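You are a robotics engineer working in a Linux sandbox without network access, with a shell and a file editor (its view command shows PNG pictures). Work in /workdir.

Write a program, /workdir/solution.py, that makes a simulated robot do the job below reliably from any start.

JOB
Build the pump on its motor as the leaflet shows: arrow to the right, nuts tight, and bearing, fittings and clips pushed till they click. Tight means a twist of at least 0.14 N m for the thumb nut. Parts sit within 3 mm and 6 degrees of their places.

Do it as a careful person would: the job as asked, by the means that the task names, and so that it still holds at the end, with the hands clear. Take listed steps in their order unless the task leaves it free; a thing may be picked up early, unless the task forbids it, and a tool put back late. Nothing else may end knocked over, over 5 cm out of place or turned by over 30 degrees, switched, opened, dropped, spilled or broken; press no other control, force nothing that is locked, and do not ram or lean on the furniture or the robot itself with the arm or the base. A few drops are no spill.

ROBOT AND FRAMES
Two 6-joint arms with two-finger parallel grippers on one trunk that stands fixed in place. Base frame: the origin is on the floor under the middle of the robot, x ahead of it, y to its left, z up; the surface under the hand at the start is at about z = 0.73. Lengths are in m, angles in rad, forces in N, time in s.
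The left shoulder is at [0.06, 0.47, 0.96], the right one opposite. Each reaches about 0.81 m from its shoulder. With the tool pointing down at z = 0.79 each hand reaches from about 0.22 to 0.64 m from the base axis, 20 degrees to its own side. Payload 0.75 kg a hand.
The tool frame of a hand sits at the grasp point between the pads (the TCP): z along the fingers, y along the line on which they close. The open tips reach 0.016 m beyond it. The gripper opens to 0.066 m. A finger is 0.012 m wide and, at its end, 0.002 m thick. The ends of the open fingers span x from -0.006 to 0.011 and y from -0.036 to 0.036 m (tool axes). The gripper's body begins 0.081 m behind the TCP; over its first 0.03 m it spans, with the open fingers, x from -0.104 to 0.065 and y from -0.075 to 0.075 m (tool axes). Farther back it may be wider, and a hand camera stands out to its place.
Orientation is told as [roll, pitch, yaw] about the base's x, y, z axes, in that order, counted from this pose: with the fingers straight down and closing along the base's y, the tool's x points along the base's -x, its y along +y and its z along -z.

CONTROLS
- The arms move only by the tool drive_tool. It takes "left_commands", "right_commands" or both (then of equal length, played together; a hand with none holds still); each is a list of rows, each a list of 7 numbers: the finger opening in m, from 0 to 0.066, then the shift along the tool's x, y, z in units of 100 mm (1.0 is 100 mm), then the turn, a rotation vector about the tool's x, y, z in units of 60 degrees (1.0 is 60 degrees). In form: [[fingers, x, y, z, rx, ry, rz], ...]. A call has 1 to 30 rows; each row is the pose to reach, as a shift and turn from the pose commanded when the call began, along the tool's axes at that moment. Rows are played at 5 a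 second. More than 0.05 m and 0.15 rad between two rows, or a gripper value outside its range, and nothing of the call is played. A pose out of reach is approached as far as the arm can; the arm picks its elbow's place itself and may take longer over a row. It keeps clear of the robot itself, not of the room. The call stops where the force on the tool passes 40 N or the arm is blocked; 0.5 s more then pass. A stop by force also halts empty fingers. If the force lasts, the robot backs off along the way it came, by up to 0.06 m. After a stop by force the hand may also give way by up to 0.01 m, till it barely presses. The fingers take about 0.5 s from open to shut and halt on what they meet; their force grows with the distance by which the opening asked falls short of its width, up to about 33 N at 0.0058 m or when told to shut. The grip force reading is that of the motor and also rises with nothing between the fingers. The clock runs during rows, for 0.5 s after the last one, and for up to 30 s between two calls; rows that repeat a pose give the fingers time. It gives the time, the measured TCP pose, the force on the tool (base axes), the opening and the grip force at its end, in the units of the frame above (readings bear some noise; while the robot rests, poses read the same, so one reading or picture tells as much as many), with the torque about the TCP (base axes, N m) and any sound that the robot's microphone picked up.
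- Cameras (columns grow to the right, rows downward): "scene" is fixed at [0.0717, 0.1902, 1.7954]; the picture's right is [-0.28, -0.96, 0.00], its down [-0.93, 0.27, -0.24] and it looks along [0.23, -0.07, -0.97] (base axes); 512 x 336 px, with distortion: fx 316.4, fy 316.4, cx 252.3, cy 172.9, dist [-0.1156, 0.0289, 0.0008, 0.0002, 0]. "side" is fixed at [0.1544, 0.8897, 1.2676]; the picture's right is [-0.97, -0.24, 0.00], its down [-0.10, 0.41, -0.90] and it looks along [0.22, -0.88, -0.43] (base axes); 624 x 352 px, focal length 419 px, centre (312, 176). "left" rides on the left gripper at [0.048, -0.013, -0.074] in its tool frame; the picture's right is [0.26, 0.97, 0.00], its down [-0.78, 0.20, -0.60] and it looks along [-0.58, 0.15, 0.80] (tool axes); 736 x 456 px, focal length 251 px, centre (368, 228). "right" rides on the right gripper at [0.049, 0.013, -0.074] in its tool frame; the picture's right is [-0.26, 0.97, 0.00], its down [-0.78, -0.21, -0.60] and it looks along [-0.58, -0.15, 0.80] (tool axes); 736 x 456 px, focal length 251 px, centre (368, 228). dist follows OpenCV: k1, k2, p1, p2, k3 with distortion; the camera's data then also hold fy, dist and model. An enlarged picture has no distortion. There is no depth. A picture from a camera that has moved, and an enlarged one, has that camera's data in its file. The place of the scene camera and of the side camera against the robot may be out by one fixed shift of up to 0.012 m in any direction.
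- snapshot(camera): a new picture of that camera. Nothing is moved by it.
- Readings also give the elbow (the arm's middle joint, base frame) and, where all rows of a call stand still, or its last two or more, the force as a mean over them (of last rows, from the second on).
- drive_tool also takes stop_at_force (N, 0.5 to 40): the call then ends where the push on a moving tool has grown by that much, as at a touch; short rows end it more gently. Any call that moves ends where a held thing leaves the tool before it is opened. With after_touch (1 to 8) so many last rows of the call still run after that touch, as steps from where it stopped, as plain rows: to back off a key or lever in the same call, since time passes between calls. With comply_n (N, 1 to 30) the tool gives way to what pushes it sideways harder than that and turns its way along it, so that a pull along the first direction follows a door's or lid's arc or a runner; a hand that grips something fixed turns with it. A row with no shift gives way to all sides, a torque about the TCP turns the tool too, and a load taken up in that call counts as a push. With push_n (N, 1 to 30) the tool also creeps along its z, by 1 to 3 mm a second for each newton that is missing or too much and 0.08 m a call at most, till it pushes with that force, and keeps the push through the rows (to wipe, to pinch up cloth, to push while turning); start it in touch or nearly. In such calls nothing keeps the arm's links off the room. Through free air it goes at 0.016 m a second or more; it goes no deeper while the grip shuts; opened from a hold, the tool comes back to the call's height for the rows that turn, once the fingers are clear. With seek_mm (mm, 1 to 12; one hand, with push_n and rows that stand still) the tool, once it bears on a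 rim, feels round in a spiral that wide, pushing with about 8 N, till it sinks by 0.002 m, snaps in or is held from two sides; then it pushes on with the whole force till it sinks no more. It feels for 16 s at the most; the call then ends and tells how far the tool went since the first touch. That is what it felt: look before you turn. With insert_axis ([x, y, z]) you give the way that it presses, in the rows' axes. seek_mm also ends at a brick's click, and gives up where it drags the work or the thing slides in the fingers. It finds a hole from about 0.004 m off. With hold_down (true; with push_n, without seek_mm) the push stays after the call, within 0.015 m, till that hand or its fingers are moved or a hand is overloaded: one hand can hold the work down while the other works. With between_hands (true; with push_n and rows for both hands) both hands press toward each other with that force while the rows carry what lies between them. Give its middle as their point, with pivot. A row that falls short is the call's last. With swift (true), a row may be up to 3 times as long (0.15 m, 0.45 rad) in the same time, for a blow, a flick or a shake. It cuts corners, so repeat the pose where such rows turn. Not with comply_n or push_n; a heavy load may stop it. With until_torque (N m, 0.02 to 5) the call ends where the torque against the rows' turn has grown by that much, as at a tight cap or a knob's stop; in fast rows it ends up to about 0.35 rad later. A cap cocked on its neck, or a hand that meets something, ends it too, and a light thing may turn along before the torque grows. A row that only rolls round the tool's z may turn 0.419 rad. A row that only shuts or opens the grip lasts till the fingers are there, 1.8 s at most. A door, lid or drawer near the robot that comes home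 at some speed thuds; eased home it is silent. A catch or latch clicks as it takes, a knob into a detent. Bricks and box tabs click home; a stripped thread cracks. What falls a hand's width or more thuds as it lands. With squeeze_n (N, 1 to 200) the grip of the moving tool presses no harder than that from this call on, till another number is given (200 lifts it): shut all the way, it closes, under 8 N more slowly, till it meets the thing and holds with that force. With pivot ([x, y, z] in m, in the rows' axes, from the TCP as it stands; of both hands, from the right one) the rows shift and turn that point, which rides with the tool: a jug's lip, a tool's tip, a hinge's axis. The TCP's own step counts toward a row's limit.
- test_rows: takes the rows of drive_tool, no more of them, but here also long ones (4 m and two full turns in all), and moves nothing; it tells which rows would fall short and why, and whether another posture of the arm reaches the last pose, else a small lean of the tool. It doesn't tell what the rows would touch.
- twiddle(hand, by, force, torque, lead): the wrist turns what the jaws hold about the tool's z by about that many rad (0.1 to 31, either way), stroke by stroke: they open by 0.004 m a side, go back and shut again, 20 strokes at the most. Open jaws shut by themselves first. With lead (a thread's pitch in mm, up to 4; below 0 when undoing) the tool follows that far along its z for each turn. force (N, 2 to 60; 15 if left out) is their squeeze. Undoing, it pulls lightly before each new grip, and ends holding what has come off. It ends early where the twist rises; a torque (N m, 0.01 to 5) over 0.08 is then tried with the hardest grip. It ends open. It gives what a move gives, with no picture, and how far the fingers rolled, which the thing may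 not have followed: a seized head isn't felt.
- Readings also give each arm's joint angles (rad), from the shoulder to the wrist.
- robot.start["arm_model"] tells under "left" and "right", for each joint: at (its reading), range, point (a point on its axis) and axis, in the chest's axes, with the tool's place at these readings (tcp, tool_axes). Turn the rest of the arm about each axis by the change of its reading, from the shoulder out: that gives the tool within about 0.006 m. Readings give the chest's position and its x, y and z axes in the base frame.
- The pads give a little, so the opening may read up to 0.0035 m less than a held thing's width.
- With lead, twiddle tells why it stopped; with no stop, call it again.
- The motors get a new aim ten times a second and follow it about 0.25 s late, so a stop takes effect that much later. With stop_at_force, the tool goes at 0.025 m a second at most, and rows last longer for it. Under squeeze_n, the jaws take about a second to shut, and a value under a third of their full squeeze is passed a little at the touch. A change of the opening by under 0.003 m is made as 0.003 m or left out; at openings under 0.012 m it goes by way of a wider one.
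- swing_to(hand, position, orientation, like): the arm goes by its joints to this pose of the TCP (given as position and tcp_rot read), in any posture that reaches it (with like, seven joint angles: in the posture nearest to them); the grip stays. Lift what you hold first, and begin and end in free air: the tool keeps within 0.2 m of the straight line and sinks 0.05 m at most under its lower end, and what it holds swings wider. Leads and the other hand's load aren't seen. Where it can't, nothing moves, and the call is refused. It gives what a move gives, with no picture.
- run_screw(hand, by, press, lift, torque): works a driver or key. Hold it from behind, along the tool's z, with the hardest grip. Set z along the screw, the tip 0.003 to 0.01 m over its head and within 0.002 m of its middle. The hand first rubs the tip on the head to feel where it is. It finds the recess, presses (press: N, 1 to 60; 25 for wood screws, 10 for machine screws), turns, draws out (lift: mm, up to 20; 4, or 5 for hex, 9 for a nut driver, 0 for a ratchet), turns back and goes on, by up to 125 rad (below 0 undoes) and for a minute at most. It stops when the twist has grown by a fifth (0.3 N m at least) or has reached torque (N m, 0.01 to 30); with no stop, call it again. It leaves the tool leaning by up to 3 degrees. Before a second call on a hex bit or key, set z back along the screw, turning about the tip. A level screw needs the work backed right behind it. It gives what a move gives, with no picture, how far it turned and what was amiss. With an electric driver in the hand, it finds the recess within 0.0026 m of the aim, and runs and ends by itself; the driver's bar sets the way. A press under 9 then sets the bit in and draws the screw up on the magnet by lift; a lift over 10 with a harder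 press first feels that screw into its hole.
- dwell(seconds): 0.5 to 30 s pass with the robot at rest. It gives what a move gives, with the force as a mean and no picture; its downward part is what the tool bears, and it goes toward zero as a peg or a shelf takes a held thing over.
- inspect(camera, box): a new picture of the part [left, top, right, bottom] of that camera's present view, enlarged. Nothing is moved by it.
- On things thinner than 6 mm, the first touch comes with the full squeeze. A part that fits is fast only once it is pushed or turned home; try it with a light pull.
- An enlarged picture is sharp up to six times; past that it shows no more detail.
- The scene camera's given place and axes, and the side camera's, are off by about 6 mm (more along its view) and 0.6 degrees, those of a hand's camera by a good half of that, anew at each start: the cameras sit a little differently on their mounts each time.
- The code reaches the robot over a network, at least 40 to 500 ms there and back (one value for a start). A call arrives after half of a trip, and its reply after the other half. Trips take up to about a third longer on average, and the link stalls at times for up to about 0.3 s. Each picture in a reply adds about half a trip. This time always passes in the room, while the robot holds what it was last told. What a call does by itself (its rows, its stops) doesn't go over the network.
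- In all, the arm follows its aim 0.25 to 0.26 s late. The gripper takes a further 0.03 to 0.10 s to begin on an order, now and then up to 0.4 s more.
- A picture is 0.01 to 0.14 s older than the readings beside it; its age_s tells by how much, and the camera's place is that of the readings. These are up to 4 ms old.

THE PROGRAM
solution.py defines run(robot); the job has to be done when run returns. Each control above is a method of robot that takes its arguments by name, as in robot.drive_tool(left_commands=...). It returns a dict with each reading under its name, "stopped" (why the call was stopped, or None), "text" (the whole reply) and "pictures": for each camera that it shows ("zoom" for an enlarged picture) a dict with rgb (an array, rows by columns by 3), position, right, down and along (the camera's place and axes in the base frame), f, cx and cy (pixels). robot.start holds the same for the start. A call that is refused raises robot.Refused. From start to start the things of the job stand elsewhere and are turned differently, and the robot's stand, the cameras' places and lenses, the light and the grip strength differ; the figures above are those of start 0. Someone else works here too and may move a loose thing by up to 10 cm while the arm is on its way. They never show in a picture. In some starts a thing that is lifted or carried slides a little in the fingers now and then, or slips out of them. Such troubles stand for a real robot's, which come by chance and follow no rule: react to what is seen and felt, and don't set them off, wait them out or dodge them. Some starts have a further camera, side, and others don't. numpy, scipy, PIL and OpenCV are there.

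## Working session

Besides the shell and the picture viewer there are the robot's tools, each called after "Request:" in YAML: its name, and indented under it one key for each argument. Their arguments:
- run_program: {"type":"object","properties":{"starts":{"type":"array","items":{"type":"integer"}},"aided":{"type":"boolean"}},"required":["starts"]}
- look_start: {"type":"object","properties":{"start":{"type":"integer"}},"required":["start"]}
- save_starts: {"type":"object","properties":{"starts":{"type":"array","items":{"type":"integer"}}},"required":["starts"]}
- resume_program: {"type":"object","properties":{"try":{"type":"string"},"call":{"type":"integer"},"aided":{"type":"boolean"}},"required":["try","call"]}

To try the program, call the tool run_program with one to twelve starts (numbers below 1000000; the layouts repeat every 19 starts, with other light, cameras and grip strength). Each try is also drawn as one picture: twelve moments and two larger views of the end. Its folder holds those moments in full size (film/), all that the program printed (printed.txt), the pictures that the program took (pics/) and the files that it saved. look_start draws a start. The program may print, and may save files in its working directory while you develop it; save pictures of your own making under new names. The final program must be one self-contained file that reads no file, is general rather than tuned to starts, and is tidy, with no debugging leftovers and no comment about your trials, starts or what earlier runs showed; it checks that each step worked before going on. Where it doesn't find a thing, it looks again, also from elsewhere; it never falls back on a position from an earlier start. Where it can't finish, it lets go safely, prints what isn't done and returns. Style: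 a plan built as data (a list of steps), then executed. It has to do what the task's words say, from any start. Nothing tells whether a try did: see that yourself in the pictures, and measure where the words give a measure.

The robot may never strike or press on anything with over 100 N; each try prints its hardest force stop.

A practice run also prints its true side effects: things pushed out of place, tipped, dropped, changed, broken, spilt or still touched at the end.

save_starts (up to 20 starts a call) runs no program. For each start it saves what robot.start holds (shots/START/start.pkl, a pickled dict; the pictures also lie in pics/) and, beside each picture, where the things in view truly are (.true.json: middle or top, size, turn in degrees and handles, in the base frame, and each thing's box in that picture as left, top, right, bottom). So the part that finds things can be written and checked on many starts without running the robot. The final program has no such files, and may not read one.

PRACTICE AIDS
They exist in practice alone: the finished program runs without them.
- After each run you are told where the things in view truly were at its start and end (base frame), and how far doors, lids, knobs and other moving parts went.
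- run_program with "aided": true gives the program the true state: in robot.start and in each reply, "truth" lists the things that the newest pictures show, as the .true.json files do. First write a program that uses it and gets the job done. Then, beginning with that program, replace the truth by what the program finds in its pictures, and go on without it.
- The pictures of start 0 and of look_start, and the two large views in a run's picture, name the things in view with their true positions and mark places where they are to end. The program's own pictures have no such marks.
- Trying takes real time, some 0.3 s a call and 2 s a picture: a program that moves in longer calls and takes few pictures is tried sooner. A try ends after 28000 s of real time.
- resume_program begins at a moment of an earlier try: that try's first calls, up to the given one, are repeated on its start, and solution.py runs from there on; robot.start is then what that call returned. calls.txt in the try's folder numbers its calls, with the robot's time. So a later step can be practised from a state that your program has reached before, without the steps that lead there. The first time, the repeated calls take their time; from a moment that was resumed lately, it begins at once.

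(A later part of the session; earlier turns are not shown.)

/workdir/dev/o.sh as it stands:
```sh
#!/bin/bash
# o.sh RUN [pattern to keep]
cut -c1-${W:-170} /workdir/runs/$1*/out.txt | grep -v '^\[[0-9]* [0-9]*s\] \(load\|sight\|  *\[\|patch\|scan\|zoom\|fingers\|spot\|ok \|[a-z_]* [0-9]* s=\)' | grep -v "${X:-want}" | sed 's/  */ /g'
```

```bash
cd /workdir; for r in $(ls runs | tail -2); do echo == $r; X=' J \|mark\|miss\|grip\|held\|tip\|SAVED set\|STEP' dev/o.sh $r | head -110; done
```

```text
== 031_start2
[45 74s] leaflet [688.69 191.16 2. ] 89.43240828439593
[86 127s] gone cartridge [302.52 298.15 737.21]
[90 131s] EXTRA clip [ 247.73 -125.46 737.17]
[90 131s] EXTRA holder [395.13 416.88 731.27]
[90 131s] SAVED survey call 90 clock None
[90 134s] LEG bearing left 38 True 1.44 [452.85 322.71 736.74] [460.6 146.09 822.84]
[119 191s] ROBOT drive_tool None [('heard', 'snap')]
[123 197s] CHECK bearing [ 0.16 0.16 0.59 0.15 -0.38 -0. ]
[124 198s] SAVED bearing call 124 clock None
[124 198s] LEG bearing housing left 15 True 0.07 [542.15 266.35 740.65] [460.89 146.33 821.69]
[160 254s] CHECK bearing housing [-0.06 -0.49 0.88 -0.17 0.31 0.33]
[161 255s] SAVED bearing_housing call 161 clock None
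[161 255s] LEG diaphragm left 7 True 1.09 [595.58 180.89 737.02] [460.69 146.4 841.36]
[188 298s] CHECK diaphragm [ 0.58 -0.01 0.89 -0.2 -0.04 -0.07]
[189 298s] SAVED diaphragm call 189 clock None
[189 298s] LEG valve plate left 0 True 0.28 [332.77 123.69 737.33] [460.47 146.4 847.18]
[222 350s] CHECK valve plate [-0.94 0.28 1.32 -0.06 -0.15 -0.19]
[223 351s] SAVED valve_plate call 223 clock None
[223 352s] LEG cartridge left 0 True 0.35 [384.49 242.86 738. ] [475.71 146.5 851.25]
[260 457s] CHECK cartridge 1 [ 0.46 -0.61 0.64 0.62 0.5 -0. ]
[261 458s] SAVED cartridge_1 call 261 clock None
[261 458s] LEG cartridge left 0 True 0.44 [302.3 286.59 739.54] [460.12 162.44 851.41]
[289 544s] CHECK cartridge 2 [-0.37 -0.24 -0.13 -0.65 -1.24 -0. ]
[290 545s] SAVED cartridge_2 call 290 clock None
[290 545s] LEG cartridge left 7 True 0.46 [641.76 380.06 738.2 ] [460.01 130.4 851.46]
[324 625s] CHECK cartridge 3 [ 0.29 -0.45 1.15 -0.2 -0.84 -0. ]
[325 626s] SAVED cartridge_3 call 325 clock None
[325 626s] LEG cartridge left 7 True 0.49 [616.45 259.75 737.27] [444.15 146.47 851.37]
[353 700s] CHECK cartridge 4 [-0.01 -0.18 0.63 0.1 -0.37 0. ]
[354 701s] SAVED cartridge_4 call 354 clock None
[354 701s] LEG cover right 7 False 2.24 [ 443.44 -284.06 745.72] [283.5 -43.5 730. ]
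[375 735s] LEG cover left 15 True 0.09 [284.54 -42.35 744.71] [461.07 145.95 859.39]
[421 822s] CHECK cover [ 0.13 0.33 1.13 -0.29 -1.4 0.23]
[422 823s] SAVED cover call 422 clock None
[422 823s] LEG thumb nut left 15 True 0.02 [332.84 17.84 737.44] [438.96 123.93 889.48]
[439 851s] sweep [-165. 157.5]
[439 851s] 0 337.5
[439 852s] 7.5 330.0
[439 852s] 15 330.0
[439 852s] 22.5 292.5
[439 852s] 30 255.0
[439 853s] 37.5 232.5
[446 874s] [([0.438, 0.128, 0.902], -106.0, 0)]
[449 880s] [([0.438, 0.128, 0.902], -106.0, 0)]
== 031_start4
[45 76s] leaflet [721.6 -44.29 4. ] 137.88438127934933
[89 131s] EXTRA holder [445. 276.66 731.97]
[89 131s] EXTRA clip [ 459.37 -358.73 730.96]
[89 131s] SAVED survey call 89 clock None
[89 132s] LEG bearing left 38 True 1.43 [422.61 34.89 736.61] [514.63 0.63 822.58]
[103 156s] SETBACK the left arm was stopped on its way
[109 165s] LEG bearing left 38 True 1.44 [414.93 42.7 737.89] [514.69 0.81 822.51]
[146 232s] CHECK bearing [ 0.01 -0.16 1.75 -0.28 -0.5 0. ]
[146 232s] PUSH right 37.5 0.012
[161 256s] read [-1.48 0.58 -3.25]
[162 257s] pushed 10 [ 1.32 1.6 11.03] [-0.56 0.77 -3.32]
[163 259s] read [-0.99 1.9 -4.12]
[164 260s] pushed 16 [ 2.26 2.08 16.3 ] [-0.49 1.62 -3.92]
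[165 262s] ROBOT drive_tool None [('heard', 'snap')]
[165 262s] read [-0.07 1.69 -4.32]
[168 266s] CHECK bearing [ 0.01 0.05 0.69 0.22 -0.33 0. ]
[169 266s] SAVED bearing call 169 clock None
[169 266s] LEG bearing housing right 38 True 0.69 [ 346.98 -117.01 741.16] [514.57 0.93 822.68]
[199 316s] CHECK bearing housing [ 0.22 0.11 0.31 -0.03 0.02 0.1 ]
[200 317s] SAVED bearing_housing call 200 clock None
[200 317s] LEG diaphragm left 45 True 3.33 [645.11 92.86 736.18] [514.66 1. 842.61]
[229 370s] CHECK diaphragm [ 0.07 -0.05 0.03 -0.11 -0.48 0.05]
[230 371s] SAVED diaphragm call 230 clock None
[230 371s] LEG valve plate left 38 True 1.34 [314.63 302.19 738.9 ] [514.55 1.09 848.44]
[259 428s] CHECK valve plate [-0.26 -0.91 0.11 -0.16 0.05 0.25]
[260 429s] SAVED valve_plate call 260 clock None
[260 430s] LEG cartridge left 45 True 2.57 [333.03 114.61 738.62] [530.53 0.27 852.41]
[278 470s] ROBOT drive_tool None [('heard', 'thud, thud')]
[279 473s] LEG cartridge left 45 True 2.7 [444.41 158.78 738.61] [530.53 0.27 852.41]
[297 508s] LEG cartridge left 45 True 2.7 [252.58 103.51 737. ] [530.53 0.27 852.41]
[303 519s] SETBACK the cartridge isn't where it was
[304 520s] LEG cartridge left 45 True 2.58 [432.12 126.53 738.73] [530.51 0.27 852.61]
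[331 576s] CHECK cartridge 1 [ 0.85 -0.43 0.34 1.4 0.06 0. ]
[332 577s] SAVED cartridge_1 call 332 clock None
[332 577s] LEG cartridge left 30 True 1.4 [528.88 308.99 738.78] [514.37 16.29 852.71]
[364 663s] CHECK cartridge 2 [-0.17 0.71 -0.59 -0.98 -1.54 -0. ]
[365 664s] SAVED cartridge_2 call 365 clock None
[365 665s] LEG cartridge left 15 False 3.64 [336.15 280.94 739.35] [273. -1.5 730. ]
[383 696s] LEG cartridge right 30 True 1.49 [272.74 -1.86 738.68] [514.52 -15.74 852.68]
[414 765s] SETBACK the cartridge 3 can't be made out in the fingers
[430 806s] CHECK cartridge 3 [-0.18 -0.26 0.92 -0.28 0.36 0. ]
[431 807s] SAVED cartridge_3 call 431 clock None
[498 920s] SETBACK no cartridge can be found
[569 1033s] SETBACK no cartridge can be found
[635 1143s] SETBACK no cartridge can be found
[702 1256s] SETBACK no cartridge can be found
[768 1372s] SETBACK no cartridge can be found
[835 1483s] SETBACK no cartridge can be found
[836 1483s] FAILED no cartridge can be found
```

```bash
cd /workdir; ls; ls src dev; wc -l src/*.py dev/*.py; cat dev/build.sh; cat src/a_head.py src/b_geom.py
```

```text
__pycache__
dev
pics
runs
shots
solution.py
src
start0
dev:
__pycache__
base0.py
build.sh
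cal0.pkl
cal3.pkl
cart.pkl
ed.py
env.py
finger.pkl
hook.py
m.png
m2.png
mont.py
motors.pkl
o.sh
o1.txt
o2.txt
side.pkl
t1.py
t10.py
t11.py
t12.py
t13.py
t14.py
t15.py
t16.py
t17.py
t18.py
t19.py
t2.py
t20.py
t21.py
t22.py
t23.py
t24.py
t25.py
t26.py
t26b.py
t26c.py
t27.py
t28.py
t3.py
t30.py
t31.py
t32.py
t33.py
t34.py
t35.py
t36.py
t37.py
t38.py
t39.py
t4.py
t40.py
t41.py
t42.py
t43.py
t5.py
t6.py
t7.py
t8.py
t9.py
x_a.py
x_f.py
x_pick.py
x_survey.py
x_t.py

src:
a_head.py
b_geom.py
c_shape.py
d_view.py
e_models.py
f_kin.py
f_parts.py
g_arm.py
h_sight.py
i_bench.py
j_route.py
k_work.py
l_join.py
m_screw.py
n_plan.py
    22 src/a_head.py
    92 src/b_geom.py
   147 src/c_shape.py
   192 src/d_view.py
   107 src/e_models.py
    64 src/f_kin.py
   131 src/f_parts.py
   250 src/g_arm.py
   132 src/h_sight.py
   191 src/i_bench.py
   173 src/j_route.py
   198 src/k_work.py
   242 src/l_join.py
    25 src/m_screw.py
    33 src/n_plan.py
    48 dev/base0.py
     6 dev/ed.py
   108 dev/env.py
    89 dev/hook.py
    18 dev/mont.py
    20 dev/t1.py
    23 dev/t10.py
    26 dev/t11.py
    27 dev/t12.py
    24 dev/t13.py
    33 dev/t14.py
    42 dev/t15.py
    18 dev/t16.py
    19 dev/t17.py
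     7 dev/t18.py
    11 dev/t19.py
    35 dev/t2.py
     8 dev/t20.py
    12 dev/t21.py
    21 dev/t22.py
    10 dev/t23.py
    14 dev/t24.py
    30 dev/t25.py
    18 dev/t26.py
    12 dev/t26b.py
    15 dev/t26c.py
    11 dev/t27.py
    16 dev/t28.py
    24 dev/t3.py
    33 dev/t30.py
     9 dev/t31.py
    16 dev/t32.py
    17 dev/t33.py
    13 dev/t34.py
    11 dev/t35.py
    24 dev/t36.py
    13 dev/t37.py
    10 dev/t38.py
    68 dev/t39.py
    19 dev/t4.py
    37 dev/t40.py
    13 dev/t41.py
    11 dev/t42.py
     2 dev/t43.py
    18 dev/t5.py
    21 dev/t6.py
    13 dev/t7.py
     7 dev/t8.py
    23 dev/t9.py
    19 dev/x_a.py
    17 dev/x_f.py
     3 dev/x_pick.py
    28 dev/x_survey.py
    25 dev/x_t.py
  3214 total
#!/bin/bash
# usage: build.sh [extra dev files]  -> /workdir/solution.py
cd /workdir; { for f in src/*.py; do cat $f; echo; echo; done; for f in "$@"; do cat dev/$f; echo; done; } > solution.py; python3 -m py_compile solution.py && wc -l solution.py
"""Builds the quad pump on its motor.

The arms' readings are too rough for the fits of the job, so every grasp and every joint is
steered by sight: edge models of the parts are fitted to the hand cameras' pictures.
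"""
import itertools

import cv2
import numpy as np
from scipy.spatial import ConvexHull, cKDTree
from scipy.spatial.transform import Rotation

MM = 0.001
DEG = np.pi / 180
X, Y, Z = np.eye(3)
HANDS = ("left", "right")
TABLE = 0.73
MOTOR_FOOT = TABLE + 0.002


class Setback(Exception):
    """Something didn't go as meant; the step may be tried again."""
# ---------------------------------------------------------------- frames


def unit(v):
    v = np.asarray(v, float)
    return v / np.maximum(np.linalg.norm(v, axis=-1, keepdims=True), 1e-12)


def norm(v):
    return float(np.linalg.norm(v))


def wrap(angle):
    return (angle + np.pi) % (2 * np.pi) - np.pi


def rot(vector):
    return cv2.Rodrigues(np.asarray(vector, float))[0]


def rotvec(matrix):
    return Rotation.from_matrix(matrix[:3, :3]).as_rotvec()


def frame(rotation=None, origin=(0, 0, 0)):
    pose = np.eye(4)
    if rotation is not None:
        pose[:3, :3] = rotation[:3, :3]
    pose[:3, 3] = origin
    return pose


def shift(x=0.0, y=0.0, z=0.0):
    return frame(None, (x, y, z))


def turn(vector):
    return frame(rot(vector))


def inv(pose):
    return frame(pose[:3, :3].T, -pose[:3, :3].T @ pose[:3, 3])


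def apply(pose, points):
    return np.asarray(points, float) @ pose[:3, :3].T + pose[:3, 3]


def moved(pose, step):
    """The pose shifted by step[:3] and turned about its origin by step[3:], in the outer axes."""
    step = np.concatenate([step, np.zeros(6 - len(step))])
    return frame(rot(step[3:]) @ pose[:3, :3], pose[:3, 3] + step[:3])


def gap(pose, start):
    """The step that moves start to pose."""
    return np.concatenate([pose[:3, 3] - start[:3, 3], rotvec(pose[:3, :3] @ start[:3, :3].T)])


def blend(start, end, share):
    return moved(start, share * gap(end, start))


def align(a, b):
    """The smallest turn that takes direction a to direction b."""
    axis = np.cross(a, b)
    if norm(axis) < 1e-9 and np.dot(a, b) < 0:
        return rot(np.pi * unit(np.cross(a, X if abs(a[0]) < 0.9 * norm(a) else Y)))
    return rot(unit(axis) * np.arctan2(norm(axis), np.dot(a, b)))


def angle_between(a, b):
    return float(np.arctan2(norm(np.cross(a, b)), np.dot(a, b)))


def heading(v):
    return float(np.arctan2(v[1], v[0]))


def cross_matrix(v):
    return np.array([[0, -v[2], v[1]], [v[2], 0, -v[0]], [-v[1], v[0], 0]])


def spread(shifts, turns, axes=None, lever=None):
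    """Covariance of a step, from deviations along the given axes; the turns act through a lever."""
    sigma = np.concatenate([np.broadcast_to(shifts, 3), np.broadcast_to(turns, 3)])
    root = np.diag(sigma)
    if axes is not None:
        root = np.kron(np.eye(2), axes[:3, :3]) @ root
    if lever is not None:
        root[:3] -= cross_matrix(lever) @ root[3:]
    return root @ root.T
```

```bash
cd /workdir; cat src/f_kin.py src/f_parts.py src/g_arm.py
```

```text
# ---------------------------------------------------------------- arm geometry

JOINTS = [0, 1, 3, 4, 5, 6]
FINGERS_DOWN = np.diag([-1.0, 1.0, -1.0])


class Linkage:
    """Waist, shoulder, elbow and a spherical wrist, from the robot's own account of them."""

    def __init__(self, model, chest):
        self.zero, self.limits, points, axes = (np.array(model[key], float)[JOINTS]
                                                for key in ("at", "range", "point", "axis"))
        self.points, self.axes = points + chest, unit(axes)
        tool_axes = Rotation.from_matrix(np.transpose(model["tool_axes"])).as_matrix()
        self.tool = frame(tool_axes, np.add(model["tcp"], chest))
        straight_wrist = self.zero * (1, 1, 1, 0, 0, 0)
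        self.tool, self.points, self.axes = self.forward(straight_wrist)
        self.zero = straight_wrist
        self.shoulder = self.points[1]
        self.upper, self.fore = self.points[2] - self.shoulder, self.points[4] - self.points[2]
        self.length = norm(self.upper) + norm(self.fore)
        self.wrist_in_tool = apply(inv(self.tool), self.points[4])

    def forward(self, angles):
        """The tool's pose, and a point and the direction of each joint's axis."""
        chain, points, axes = np.eye(4), [], []
        for point, axis, angle in zip(self.points, self.axes, angles - self.zero):
            points.append(apply(chain, point))
            axes.append(chain[:3, :3] @ axis)
            spin = rot(axis * angle)
            chain = chain @ frame(spin, point - spin @ point)
        return chain @ self.tool, np.array(points), np.array(axes)

    def jacobian(self, angles):
        tool, points, axes = self.forward(angles)
        return np.hstack([np.cross(axes, tool[:3, 3] - points), axes]).T

    def slack(self, poses):
        """How much farther the wrist could go from the shoulder."""
        wrist = poses[..., :3, :3] @ self.wrist_in_tool + poses[..., :3, 3]
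        return self.length - np.linalg.norm(wrist - self.shoulder, axis=-1)

    def solve(self, poses):
        """Joint angles for each pose, with the elbow up; not a number where it is out of reach."""
        def about(axis, a, b):
            return np.arctan2(np.cross(a, b) @ axis, (a * b).sum(axis=-1) - (a @ axis) * (b @ axis))

        def spin(axis, angle):
            cross, angle = cross_matrix(axis), np.asarray(angle)[..., None, None]
            return np.eye(3) + np.sin(angle) * cross + (1 - np.cos(angle)) * (cross @ cross)
        reach = poses[..., :3, :3] @ self.wrist_in_tool + poses[..., :3, 3] - self.shoulder
        cosine = ((reach ** 2).sum(axis=-1) - self.upper @ self.upper - self.fore @ self.fore) / (
            2 * norm(self.upper) * norm(self.fore))
        waist_axis, pitch_axis, elbow_axis, roll_axis, bend_axis, spin_axis = self.axes
        elbow = np.arccos(np.where(np.abs(cosine) < 1, cosine, np.nan)) - about(elbow_axis, self.upper, self.fore)
        waist = about(waist_axis, self.upper + self.fore, reach)
        pitch = about(pitch_axis, self.upper + spin(elbow_axis, elbow) @ self.fore,
                      (spin(waist_axis, -waist) @ reach[..., None])[..., 0])
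        arm = spin(waist_axis, waist) @ spin(pitch_axis, pitch) @ spin(elbow_axis, elbow)
        basis = np.column_stack([roll_axis, bend_axis, np.cross(roll_axis, bend_axis)])
        rest = basis.T @ np.swapaxes(arm, -1, -2) @ poses[..., :3, :3] @ self.tool[:3, :3].T @ basis
        wrist = (np.arctan2(rest[..., 1, 0], -rest[..., 2, 0]), np.arccos(np.clip(rest[..., 0, 0], -1, 1)),
                 np.arctan2(rest[..., 0, 1], rest[..., 0, 2]) * np.sign(spin_axis @ roll_axis))
        return self.zero + np.stack([waist, pitch, elbow, *wrist], axis=-1)
# ---------------------------------------------------------------- kinds of things

ROUND = 24


def spins(count):
    return np.array([turn(2 * np.pi * k / count * Z) for k in range(count)])


def hoop(radius, z, count=16):
    return np.column_stack([circle(radius, count), np.full(count, z)]) * MM


class Mark:
    """A patch of colour that tells a thing from itself turned round, and the mix of channels that shows it."""

    def __init__(self, marked, plain, mix, reverse):
        self.patches, self.mix, self.reverse = (marked, plain), mix, reverse

    def evidence(self, shape, pose, view, blockers):
        eye, tones = view.pose[:3, 3], []
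        for patch in self.patches:
            points = apply(pose, patch[~shape.hides(patch, apply(inv(pose), eye), -0.06 * MM)])
            points = points[~blockers.hides(points, eye, 0.8 * MM) & view.holds(view.project(points)[0])]
            if len(points) < 3:
                return 0.0
            tones.append(np.median(np.log(view.colours(points) + 6) @ self.mix))
        return tones[0] - tones[1] - 0.5


WINGS = np.array([(x, s * y, 30) for x, y in ((5, 4.5), (5, 6.5), (7, 5), (9, 4.6)) for s in (-1, 1)]) * MM
ARROW = Mark(WINGS, WINGS * (-1, 1, 1), (0, 3, 0), turn(np.pi * Z))
BLACK_END = Mark(np.vstack([hoop(2.5, 18), hoop(4.3, 17.5)]), np.vstack([hoop(6, z) for z in (4, 9, 14)]),
                 (-1.6, 1.6, 0), shift(z=0.018) @ turn(np.pi * X))


class Kind:
    """A model with its tints against the wood, its symmetry about z and the sides that it may lie on.
    Pinches and pushes are (point of the fingertips, heading of the closing line, opening, cost)."""

    def __init__(self, name, shape, tints, folds, downs, pinches=(), pushes=(), mass=0.01, squash=None, mark=None):
        self.name, self.shape, self.tints, self.folds = name, shape, np.reshape(tints, (-1, 2)), folds
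        self.mass, self.squash, self.mark = mass, squash, mark
        self.vertices, self.cloud = shape.vertices(), shape.cloud(0.003)
        self.middle = (self.vertices.min(axis=0) + self.vertices.max(axis=0)) / 2
        self.radius = np.linalg.norm(self.vertices - self.middle, axis=1).max()
        self.rests = [self.rest(down) for down in downs]
        self.grasps = [Grasp(*pinch, lean, flip) for pinch in pinches
                       for lean in np.arange(-180, 180, 7.5) * DEG for flip in range(1 + folds % 2)]
        self.pushes = [Grasp(*push[:3], push[3] + 3 * lean ** 2, lean, 0, TIP + np.sign(lean) * 0.005 * X)
                       for push in pushes for lean in np.arange(-60, 61, 7.5) * DEG]

    def rest(self, down):
        """The pose on a level surface through the origin, with that side down and the middle over it."""
        pose = frame(align(down, -Z))
        return moved(pose, -np.append(apply(pose, self.middle)[:2], apply(pose, self.vertices)[:, 2].min()))

    def yaws(self, rest):
        """The distinct ways to turn the resting thing about the vertical."""
        count = 24 // self.folds if abs(rest[2, 2]) > 0.9 else 24
        return spins(24)[:count]

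    def settled(self, pose, ground):
        """The resting pose nearest to this one, on a surface of that height."""
        rest = max(self.rests, key=lambda rest: self.likeness(rest, pose))
        twin = max(spins(self.folds), key=lambda twin: (rest @ twin)[2, :3] @ pose[2, :3])
        level = frame(align(pose[:3, :3] @ (rest @ twin)[2, :3], Z) @ pose[:3, :3])
        return moved(level, np.append((apply(pose, self.middle) - apply(level, self.middle))[:2], ground + rest[2, 3]))

    def twin(self, pose, like):
        """The pose, turned within the kind's symmetry to be as near as can be to another."""
        relative = pose[:3, :3].T @ like[:3, :3]
        angle = np.arctan2(relative[1, 0] - relative[0, 1], relative[0, 0] + relative[1, 1])
        pitch = 2 * np.pi / self.folds
        return pose @ turn((angle if self.folds == ROUND else round(angle / pitch) * pitch) * Z)

    def likeness(self, rest, pose):
        return ((rest @ spins(self.folds))[:, 2, :3] @ pose[2, :3]).max()

    def is_reversed(self, pose, view, blockers):
        if not self.mark:
            return False
        own, other = (self.mark.evidence(self.shape, p, view, blockers) for p in (pose, pose @ self.mark.reverse))
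        log("   mark", self.name, round(own, 2), round(other, 2))
        return other > own + 0.2

    def resembles(self, tint):
        return any(norm(tint - own) < 0.2 + 0.35 * norm(own) for own in self.tints)


class Grasp:
    """A way to hold a part: its pose in the tool's frame."""

    def __init__(self, point, bearing, width, cost, lean, flip, tip=TIP):
        axes = rot((bearing - 90 + 180 * flip) * DEG * Z) @ rot(-lean * Y) @ FINGERS_DOWN
        self.pose = inv(frame(axes, np.multiply(point, MM) - axes @ tip))
        self.width, self.cost, self.lean, self.tip = width * MM, cost, lean, tip


class Thing:
    """A thing and its pose: in the base frame on the table, in the motor's frame on the pump, and in the
    tool's frame, with its width between the fingers, in a hand."""

    def __init__(self, kind, pose, width=None):
        self.kind, self.pose, self.width, self.cost = kind, pose, width, 0
        self.anchor = None

    def middle(self):
        return apply(self.pose, self.kind.middle)


GREY, BRASS = (-0.16, 0.23), (0.08, -0.42)
BEARING = Kind("bearing", bearing_shape(), [(0.03, 0.06), (0.15, -0.12)], ROUND, [-Z],
               [(5 * Z, 0, 29, 0), (7 * Z, 0, 29, 0.2)], [(17 * Z, 0, 12, 0)], mass=0.04)
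HOUSING = Kind("bearing housing", plate_shape(0, 22, [(17.2, [(0, 0)])]), GREY, 4, [-Z], [(9 * Z, 0, 58, 0)],
               [(25 * Z, 0, 44, 0)], mass=0.08)
DIAPHRAGM = Kind("diaphragm", plate_shape(7, 11, [(6.56, BORES), (8.63, BORES)]).drum(10, 0, 10, 7), (0.17, -0.34),
                 4, [-Z], [(6 * Z, 0, 58, 0)], [(14 * Z, 45, 10, 0)], squash=0.0015)
VALVE_PLATE = Kind("valve plate", plate_shape(0, 12, [(6.32, BORES)]), GREY, 4, [-Z],
                   [(4.5 * Z, 0, 58, 0), (6.5 * Z, 0, 58, 0.2)], [(15 * Z, 45, 10, 0)], mass=0.04)
CARTRIDGE = Kind("cartridge", cartridge_shape(), (0.45, 0.05), ROUND, [-Z, X], [(12 * Z, 0, 12, 0)],
                 [(21 * Z, 0, 2, 0)], mark=BLACK_END)
COVER = Kind("cover", cover_shape(), GREY, 1, [-Z],
             [(14 * Z, 90, 58, 0), ((0, 17, 20), 0, 58, 3), ((0, -17, 20), 0, 58, 3)],
             [(33 * Z, 0, 10, 0), (33 * Z, 90, 10, 0)], mass=0.08, mark=ARROW)
NUT = Kind("thumb nut", nut_shape(), BRASS, ROUND, [-Z], [(7.5 * Z, 0, 20, 0)], mass=0.02)
FITTING = Kind("fitting", fitting_shape(), GREY, 6, [X], [(24 * Z, 0, 24, 0)], [(33 * Z, 0, 17, 0)])
CLIP = Kind("clip", clip_shape(), (-0.64, 0.77), 2, [Y, -Z], [(27 * Z, 0, 28, 0), (26 * Z, 90, 13, 0.3)],
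            [(37 * Z, 90, 6, 0), (37 * Z, 0, 4, 0.3)])
HOLDER = Kind("holder", holder_shape(), (-0.33, 0.42), 4, [-Z])
KINDS = (BEARING, HOUSING, DIAPHRAGM, VALVE_PLATE, CARTRIDGE, COVER, NUT, FITTING, CLIP, HOLDER)
# ---------------------------------------------------------------- moving an arm

FRICTION_BAND = np.array([4.5, 2.0, 7.0, 2.5, 3.0, 6.5]) * 1e-3
REST_SCATTER = np.array([1.5, 2.0, 2.0, 3.0, 3.0, 3.0]) * 1e-3
STIFFNESS = np.array([70.0, 255.0, 200.0, 10.0, 55.0, 10.0])
ROW_SHIFT, ROW_TURN = 0.045, 0.135


class Friction:
    """A Kalman filter over what keeps the joints short of their aims: the offset of the commanded pose,
    a drifting rest, each joint's friction, the shoulder's friction under load, and weights that sag."""

    COMMAND, DRIFT, BAND, LOAD = slice(0, 6), slice(6, 12), slice(12, 19), 22

    def __init__(self, linkage, joints):
        self.linkage = linkage
        self.state = np.concatenate([np.zeros(12), FRICTION_BAND, [0.31, 0.7, 0.72, 0.05, 0]])
        self.cov = np.diag([*[0] * 6, *REST_SCATTER, *0.2 * FRICTION_BAND, 0.05, 0.2, 0.2, 0.06, 0]) ** 2
        self.bounds = np.outer((0.4, 1.7), self.state[self.BAND])
        self.lose_command(joints)

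    def reset(self, index, value, deviation):
        self.state[index], self.cov[index], self.cov[:, index] = value, 0, 0
        index = np.arange(len(self.state))[index]
        self.cov[index, index] = np.square(deviation)

    def lose_command(self, joints):
        self.anchor = self.linkage.forward(joints)[0][:3, 3]
        self.reset(self.COMMAND, 0, [0.006] * 3 + [0.015] * 3)

    def doubt(self):
        """Makes the next rest count for more."""
        self.cov[self.DRIFT, self.DRIFT] += np.diag(1.3 * REST_SCATTER) ** 2

    def bear(self, mass):
        self.reset(self.LOAD, mass, 0.5 * mass)

    def rows(self, joints, way):
        tool, points, axes = self.linkage.forward(joints)
        weights = 9.81 * np.array([(np.cross(place - points, Z) * axes).sum(axis=1) * (np.arange(6) < last)
                                   for place, last in ((points[2], 2), (points[4], 3), (tool[:3, 3], 6))]).T
        weights /= STIFFNESS[:, None]
        lever = np.eye(6)
        lever[:3, 3:] = -cross_matrix(tool[:3, 3] - self.anchor)
        command = np.linalg.pinv(self.linkage.jacobian(joints), 0.005) @ lever
        loaded = way * np.eye(6)[1] * abs(weights[1] @ (0.8, 1.0, 0.5 + self.state[self.LOAD]))
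        return np.column_stack([-command, np.eye(6), np.eye(6) * way, loaded, weights, weights[:, 2]])

    def offset(self, joints, way=0):
        return self.rows(joints, way) @ self.state

    def learn(self, joints, miss, travel, way, distance):
        """Takes in a rest: `travel` is how far each joint has gone since it last turned round."""
        self.cov[self.DRIFT, self.DRIFT] += np.diag(REST_SCATTER * min(0.2 + 2 * distance, 1)) ** 2
        sliding = (np.abs(way) == 1) & (travel * way > 0.002)
        rows = self.rows(joints, np.where(np.abs(travel) > 0.002, np.sign(travel), way))
        doubt = rows @ self.cov @ rows.T + np.diag(REST_SCATTER ** 2 * np.where(sliding, 1, 4))
        miss = miss - rows @ self.state
        gain = self.cov @ rows.T @ np.linalg.inv(doubt)
        self.state += gain @ miss
        self.cov -= gain @ rows @ self.cov
        self.state[self.BAND] = np.clip(self.state[self.BAND], *self.bounds)


class Errors:
    """A Kalman filter over what the readings miss: each arm's joint offsets, play and tool mount, and
    the motor's pose."""

    PLAY = np.array([2.5, 1.5, 1.5, 2.0, 2.0, 2.0]) * 1e-3
    MOTOR = slice(36, 42)

    def __init__(self):
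        arm = [0.015, 0.007, 0.007, 0.06, 0.06, 0.06, *self.PLAY, *[0.001] * 3, *[0.005] * 3]
        self.cov = np.diag(arm + arm + [0.1, 0.1, 0.001, 0.002, 0.002, 0.04]) ** 2
        self.state, self.motor_guess = np.zeros(42), shift(0.45, 0, MOTOR_FOOT)

    def block(self, side, k):
        first = 18 * HANDS.index(side) + 6 * k
        return slice(first, first + 6)

    def joints(self, side):
        return self.state[self.block(side, 0)] + self.state[self.block(side, 1)]

    def mount(self, side):
        return moved(np.eye(4), self.state[self.block(side, 2)])

    def motor(self):
        return moved(self.motor_guess, self.state[self.MOTOR])

    def loosen(self, side, travel):
        """After a move the play seen before it says less."""
        play, kept = self.block(side, 1), 0.9 * np.exp(-np.abs(travel) / 0.06)
        self.state[play] *= kept
        self.cov[play] *= kept[:, None]
        self.cov[:, play] *= kept
        self.cov[play, play] += np.diag((1 - kept ** 2) * self.PLAY ** 2)

    def slope(self, arm, point, on_motor):
        """How each error would seem to move a thing at that point, as the arm's camera sees it."""
        tool, slope, lever = arm.tool(), np.zeros((6, 42)), np.eye(6)
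        lever[:3, 3:] = -cross_matrix(point - tool[:3, 3])
        slope[:, self.block(arm.side, 0)] = slope[:, self.block(arm.side, 1)] = arm.linkage.jacobian(arm.posture())
        slope[:, self.block(arm.side, 2)] = np.kron(np.eye(2), tool[:3, :3])
        slope = -lever @ slope
        if on_motor:
            slope[:, self.MOTOR] = np.eye(6)
            slope[:3, 39:] = -cross_matrix(point - self.motor()[:3, 3])
        return slope

    def update(self, slope, prior_cov, step, cov):
        """Takes in a fit that moved by `step` from its prior and left the covariance `cov`."""
        gain = self.cov @ slope.T @ np.linalg.inv(prior_cov)
        change = gain @ step
        self.state += change
        self.cov += np.diag((0.04 * change) ** 2) - gain @ (prior_cov - cov) @ gain.T


class Arm:
    """One arm, driven by its joints. `errors` holds what sight has shown to be wrong in its readings."""

    def __init__(self, robot, side, errors):
        self.robot, self.side, self.errors = robot, side, errors
        self.linkage = Linkage(robot.start["arm_model"][side], robot.start["chest position"])
        self.outward, self.clicks, self.jaws = np.sign(self.linkage.shoulder[1]), 0, WIDEST
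        self.read(robot.start)
        self.friction = Friction(self.linkage, self.joints)
        self.aim = self.joints + self.friction.offset(self.joints)
        self.picture = View(robot.start["pictures"][side])
        self.camera = inv(self.linkage.forward(self.joints)[0]) @ self.picture.pose
        self.held = None

    def read(self, reply):
        def get(name):
            return reply[f"{self.side}_{name}"]
        self.joints, self.opening = np.array(get("joint angles"))[JOINTS], get("opening")
        self.force = np.array(reply.get(f"{self.side}_mean force") or get("wrist_force"))
        self.torque, self.reply = np.array(get("torque")), reply
        self.clicks += "snap" in str(reply.get("heard"))

    def posture(self):
        return self.joints + self.errors.joints(self.side)

    def tool_at(self, posture):
        return self.linkage.forward(posture)[0] @ self.errors.mount(self.side)

    def tool(self):
        return self.tool_at(self.posture())

    def posture_for(self, tool):
        return self.linkage.solve(tool @ inv(self.errors.mount(self.side)))

    def send(self, aims, jaws=None, **options):
        """Plays the joint aims, one a row; tells why the robot stopped, if it did."""
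        jaws = np.broadcast_to(self.jaws if jaws is None else jaws, len(aims))
        before = self.joints
        for first in range(0, len(aims), 30):
            origin = inv(self.linkage.forward(self.aim)[0])
            steps = [origin @ self.linkage.forward(aim)[0] for aim in aims[first:first + 30]]
            rows = [[float(v) for v in (width, *step[:3, 3] * 10, *rotvec(step) / (60 * DEG))]
                    for width, step in zip(jaws[first:], steps)]
            self.read(self.robot.drive_tool(**{f"{self.side}_commands": rows}, **options))
            self.aim, self.jaws = aims[first + len(rows) - 1], rows[-1][0]
            if self.reply["stopped"]:
                self.lose_aim()
                break
        self.errors.loosen(self.side, self.joints - before)
        return self.reply["stopped"]

    def lose_aim(self):
        """After a stop the robot aims at about where the arm is."""
        self.friction.lose_command(self.joints)
        self.aim = self.joints + self.friction.offset(self.joints)

    def spaced(self, aims):
        """The aims, with rows put between those that lie too far apart."""
        rows = [self.aim]
        for aim in aims:
            start, count = rows[-1], 0
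            while True:
                count += 1
                part = [start + (aim - start) * k / count for k in range(count + 1)]
                poses = [self.linkage.forward(q)[0] for q in part]
                steps = [gap(b, a) for a, b in zip(poses, poses[1:])]
                if all(norm(s[:3]) < ROW_SHIFT and norm(s[3:]) < ROW_TURN for s in steps):
                    break
            rows += part[1:]
        return rows[1:]

    def follow(self, postures, free=True, settle=3, **options):
        """Goes through the postures, each joint led by its friction, and comes to rest at the last."""
        before, shown = self.joints, self.errors.joints(self.side)
        goals = np.array(postures) - shown
        aims, way, turned = [], np.zeros(6), before
        for step, goal in zip(np.diff([before, *goals], axis=0), goals):
            turned = np.where(way * step < 0, goal - step, turned)
            way = np.clip(np.where(way * step < 0, 0, way) + step / 0.001, -1, 1)
            aims.append(goal + self.friction.offset(goal, way))
        rows = self.spaced(aims + aims[-1:] * settle + [goals[-1] + self.friction.offset(goals[-1])])
        stopped = self.send(rows, **options)
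        trace_move(self, goals[-1], before, way)
        if free and not stopped:
            self.friction.learn(self.joints, aims[-1] - self.joints, self.joints - turned, way,
                                norm(self.joints - before))
        return stopped

    def line(self, start, end, pace):
        """Postures on the straight way between two tool poses, `pace` metres apart."""
        step = gap(end, start)
        count = int(np.ceil(max(norm(step[:3]), 0.2 * norm(step[3:]), 1e-9) / pace))
        postures = self.posture_for(np.array([blend(start, end, (k + 1) / count) for k in range(count)]))
        if np.isnan(postures).any():
            raise Setback("out of reach")
        return postures

    def glide(self, tool, pace=0.008, **options):
        return self.follow(self.line(self.tool(), tool, pace), **options)

    def press(self, force, point, tool=None, shares=(0.4, 0.7, 1, 1, 1), **options):
        """Leans on a point with that force: each joint aims beyond its place by what the force bends it back."""
        posture = self.posture() if tool is None else self.posture_for(tool)
        if np.isnan(posture).any():
            raise Setback("out of reach")
        moment = np.cross(point - self.tool_at(posture)[:3, 3], force)
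        bend = self.linkage.jacobian(posture).T @ np.append(force, moment) / STIFFNESS
        rest = posture - self.errors.joints(self.side)
        aims = [rest + share * bend + self.friction.offset(rest, np.clip(share * bend / 0.003, -1, 1))
                for share in shares]
        return self.send(self.spaced(aims), **options)

    def ease(self):
        """Takes any push off the hand, where it stands."""
        rest = self.joints + self.friction.offset(self.joints)
        if np.abs(rest - self.aim).max() > 0.008:
            self.send(self.spaced([(rest + self.aim) / 2, rest, rest]))

    def grip(self, width, **options):
        return self.send([self.aim] * 3, np.clip(width, 0, WIDEST), **options)

    def look(self, points=None, margin=0.01, most=5.0):
        """A picture of the hand's camera, enlarged round the points; its pose is in the tool's frame."""
        if points is None:
            return View(self.robot.snapshot(camera=self.side)["pictures"][self.side], self.camera)
        pixels, depth = self.picture.placed(self.tool() @ self.camera).project(points)
        size = self.picture.size
        pad = (margin * self.picture.f / depth)[:, None]
        low, high = np.clip((pixels - pad).min(axis=0), 0, size), np.clip((pixels + pad).max(axis=0), 0, size)
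        half = size / 2 * np.clip(((high - low) / size).max(), 1 / most, 1)
        middle = np.clip((low + high) / 2, half, size - half)
        window = [int(round(v)) for v in (*(middle - half), *(middle + half))]
        return View(self.robot.inspect(camera=self.side, box=window)["pictures"]["zoom"], self.camera)
```

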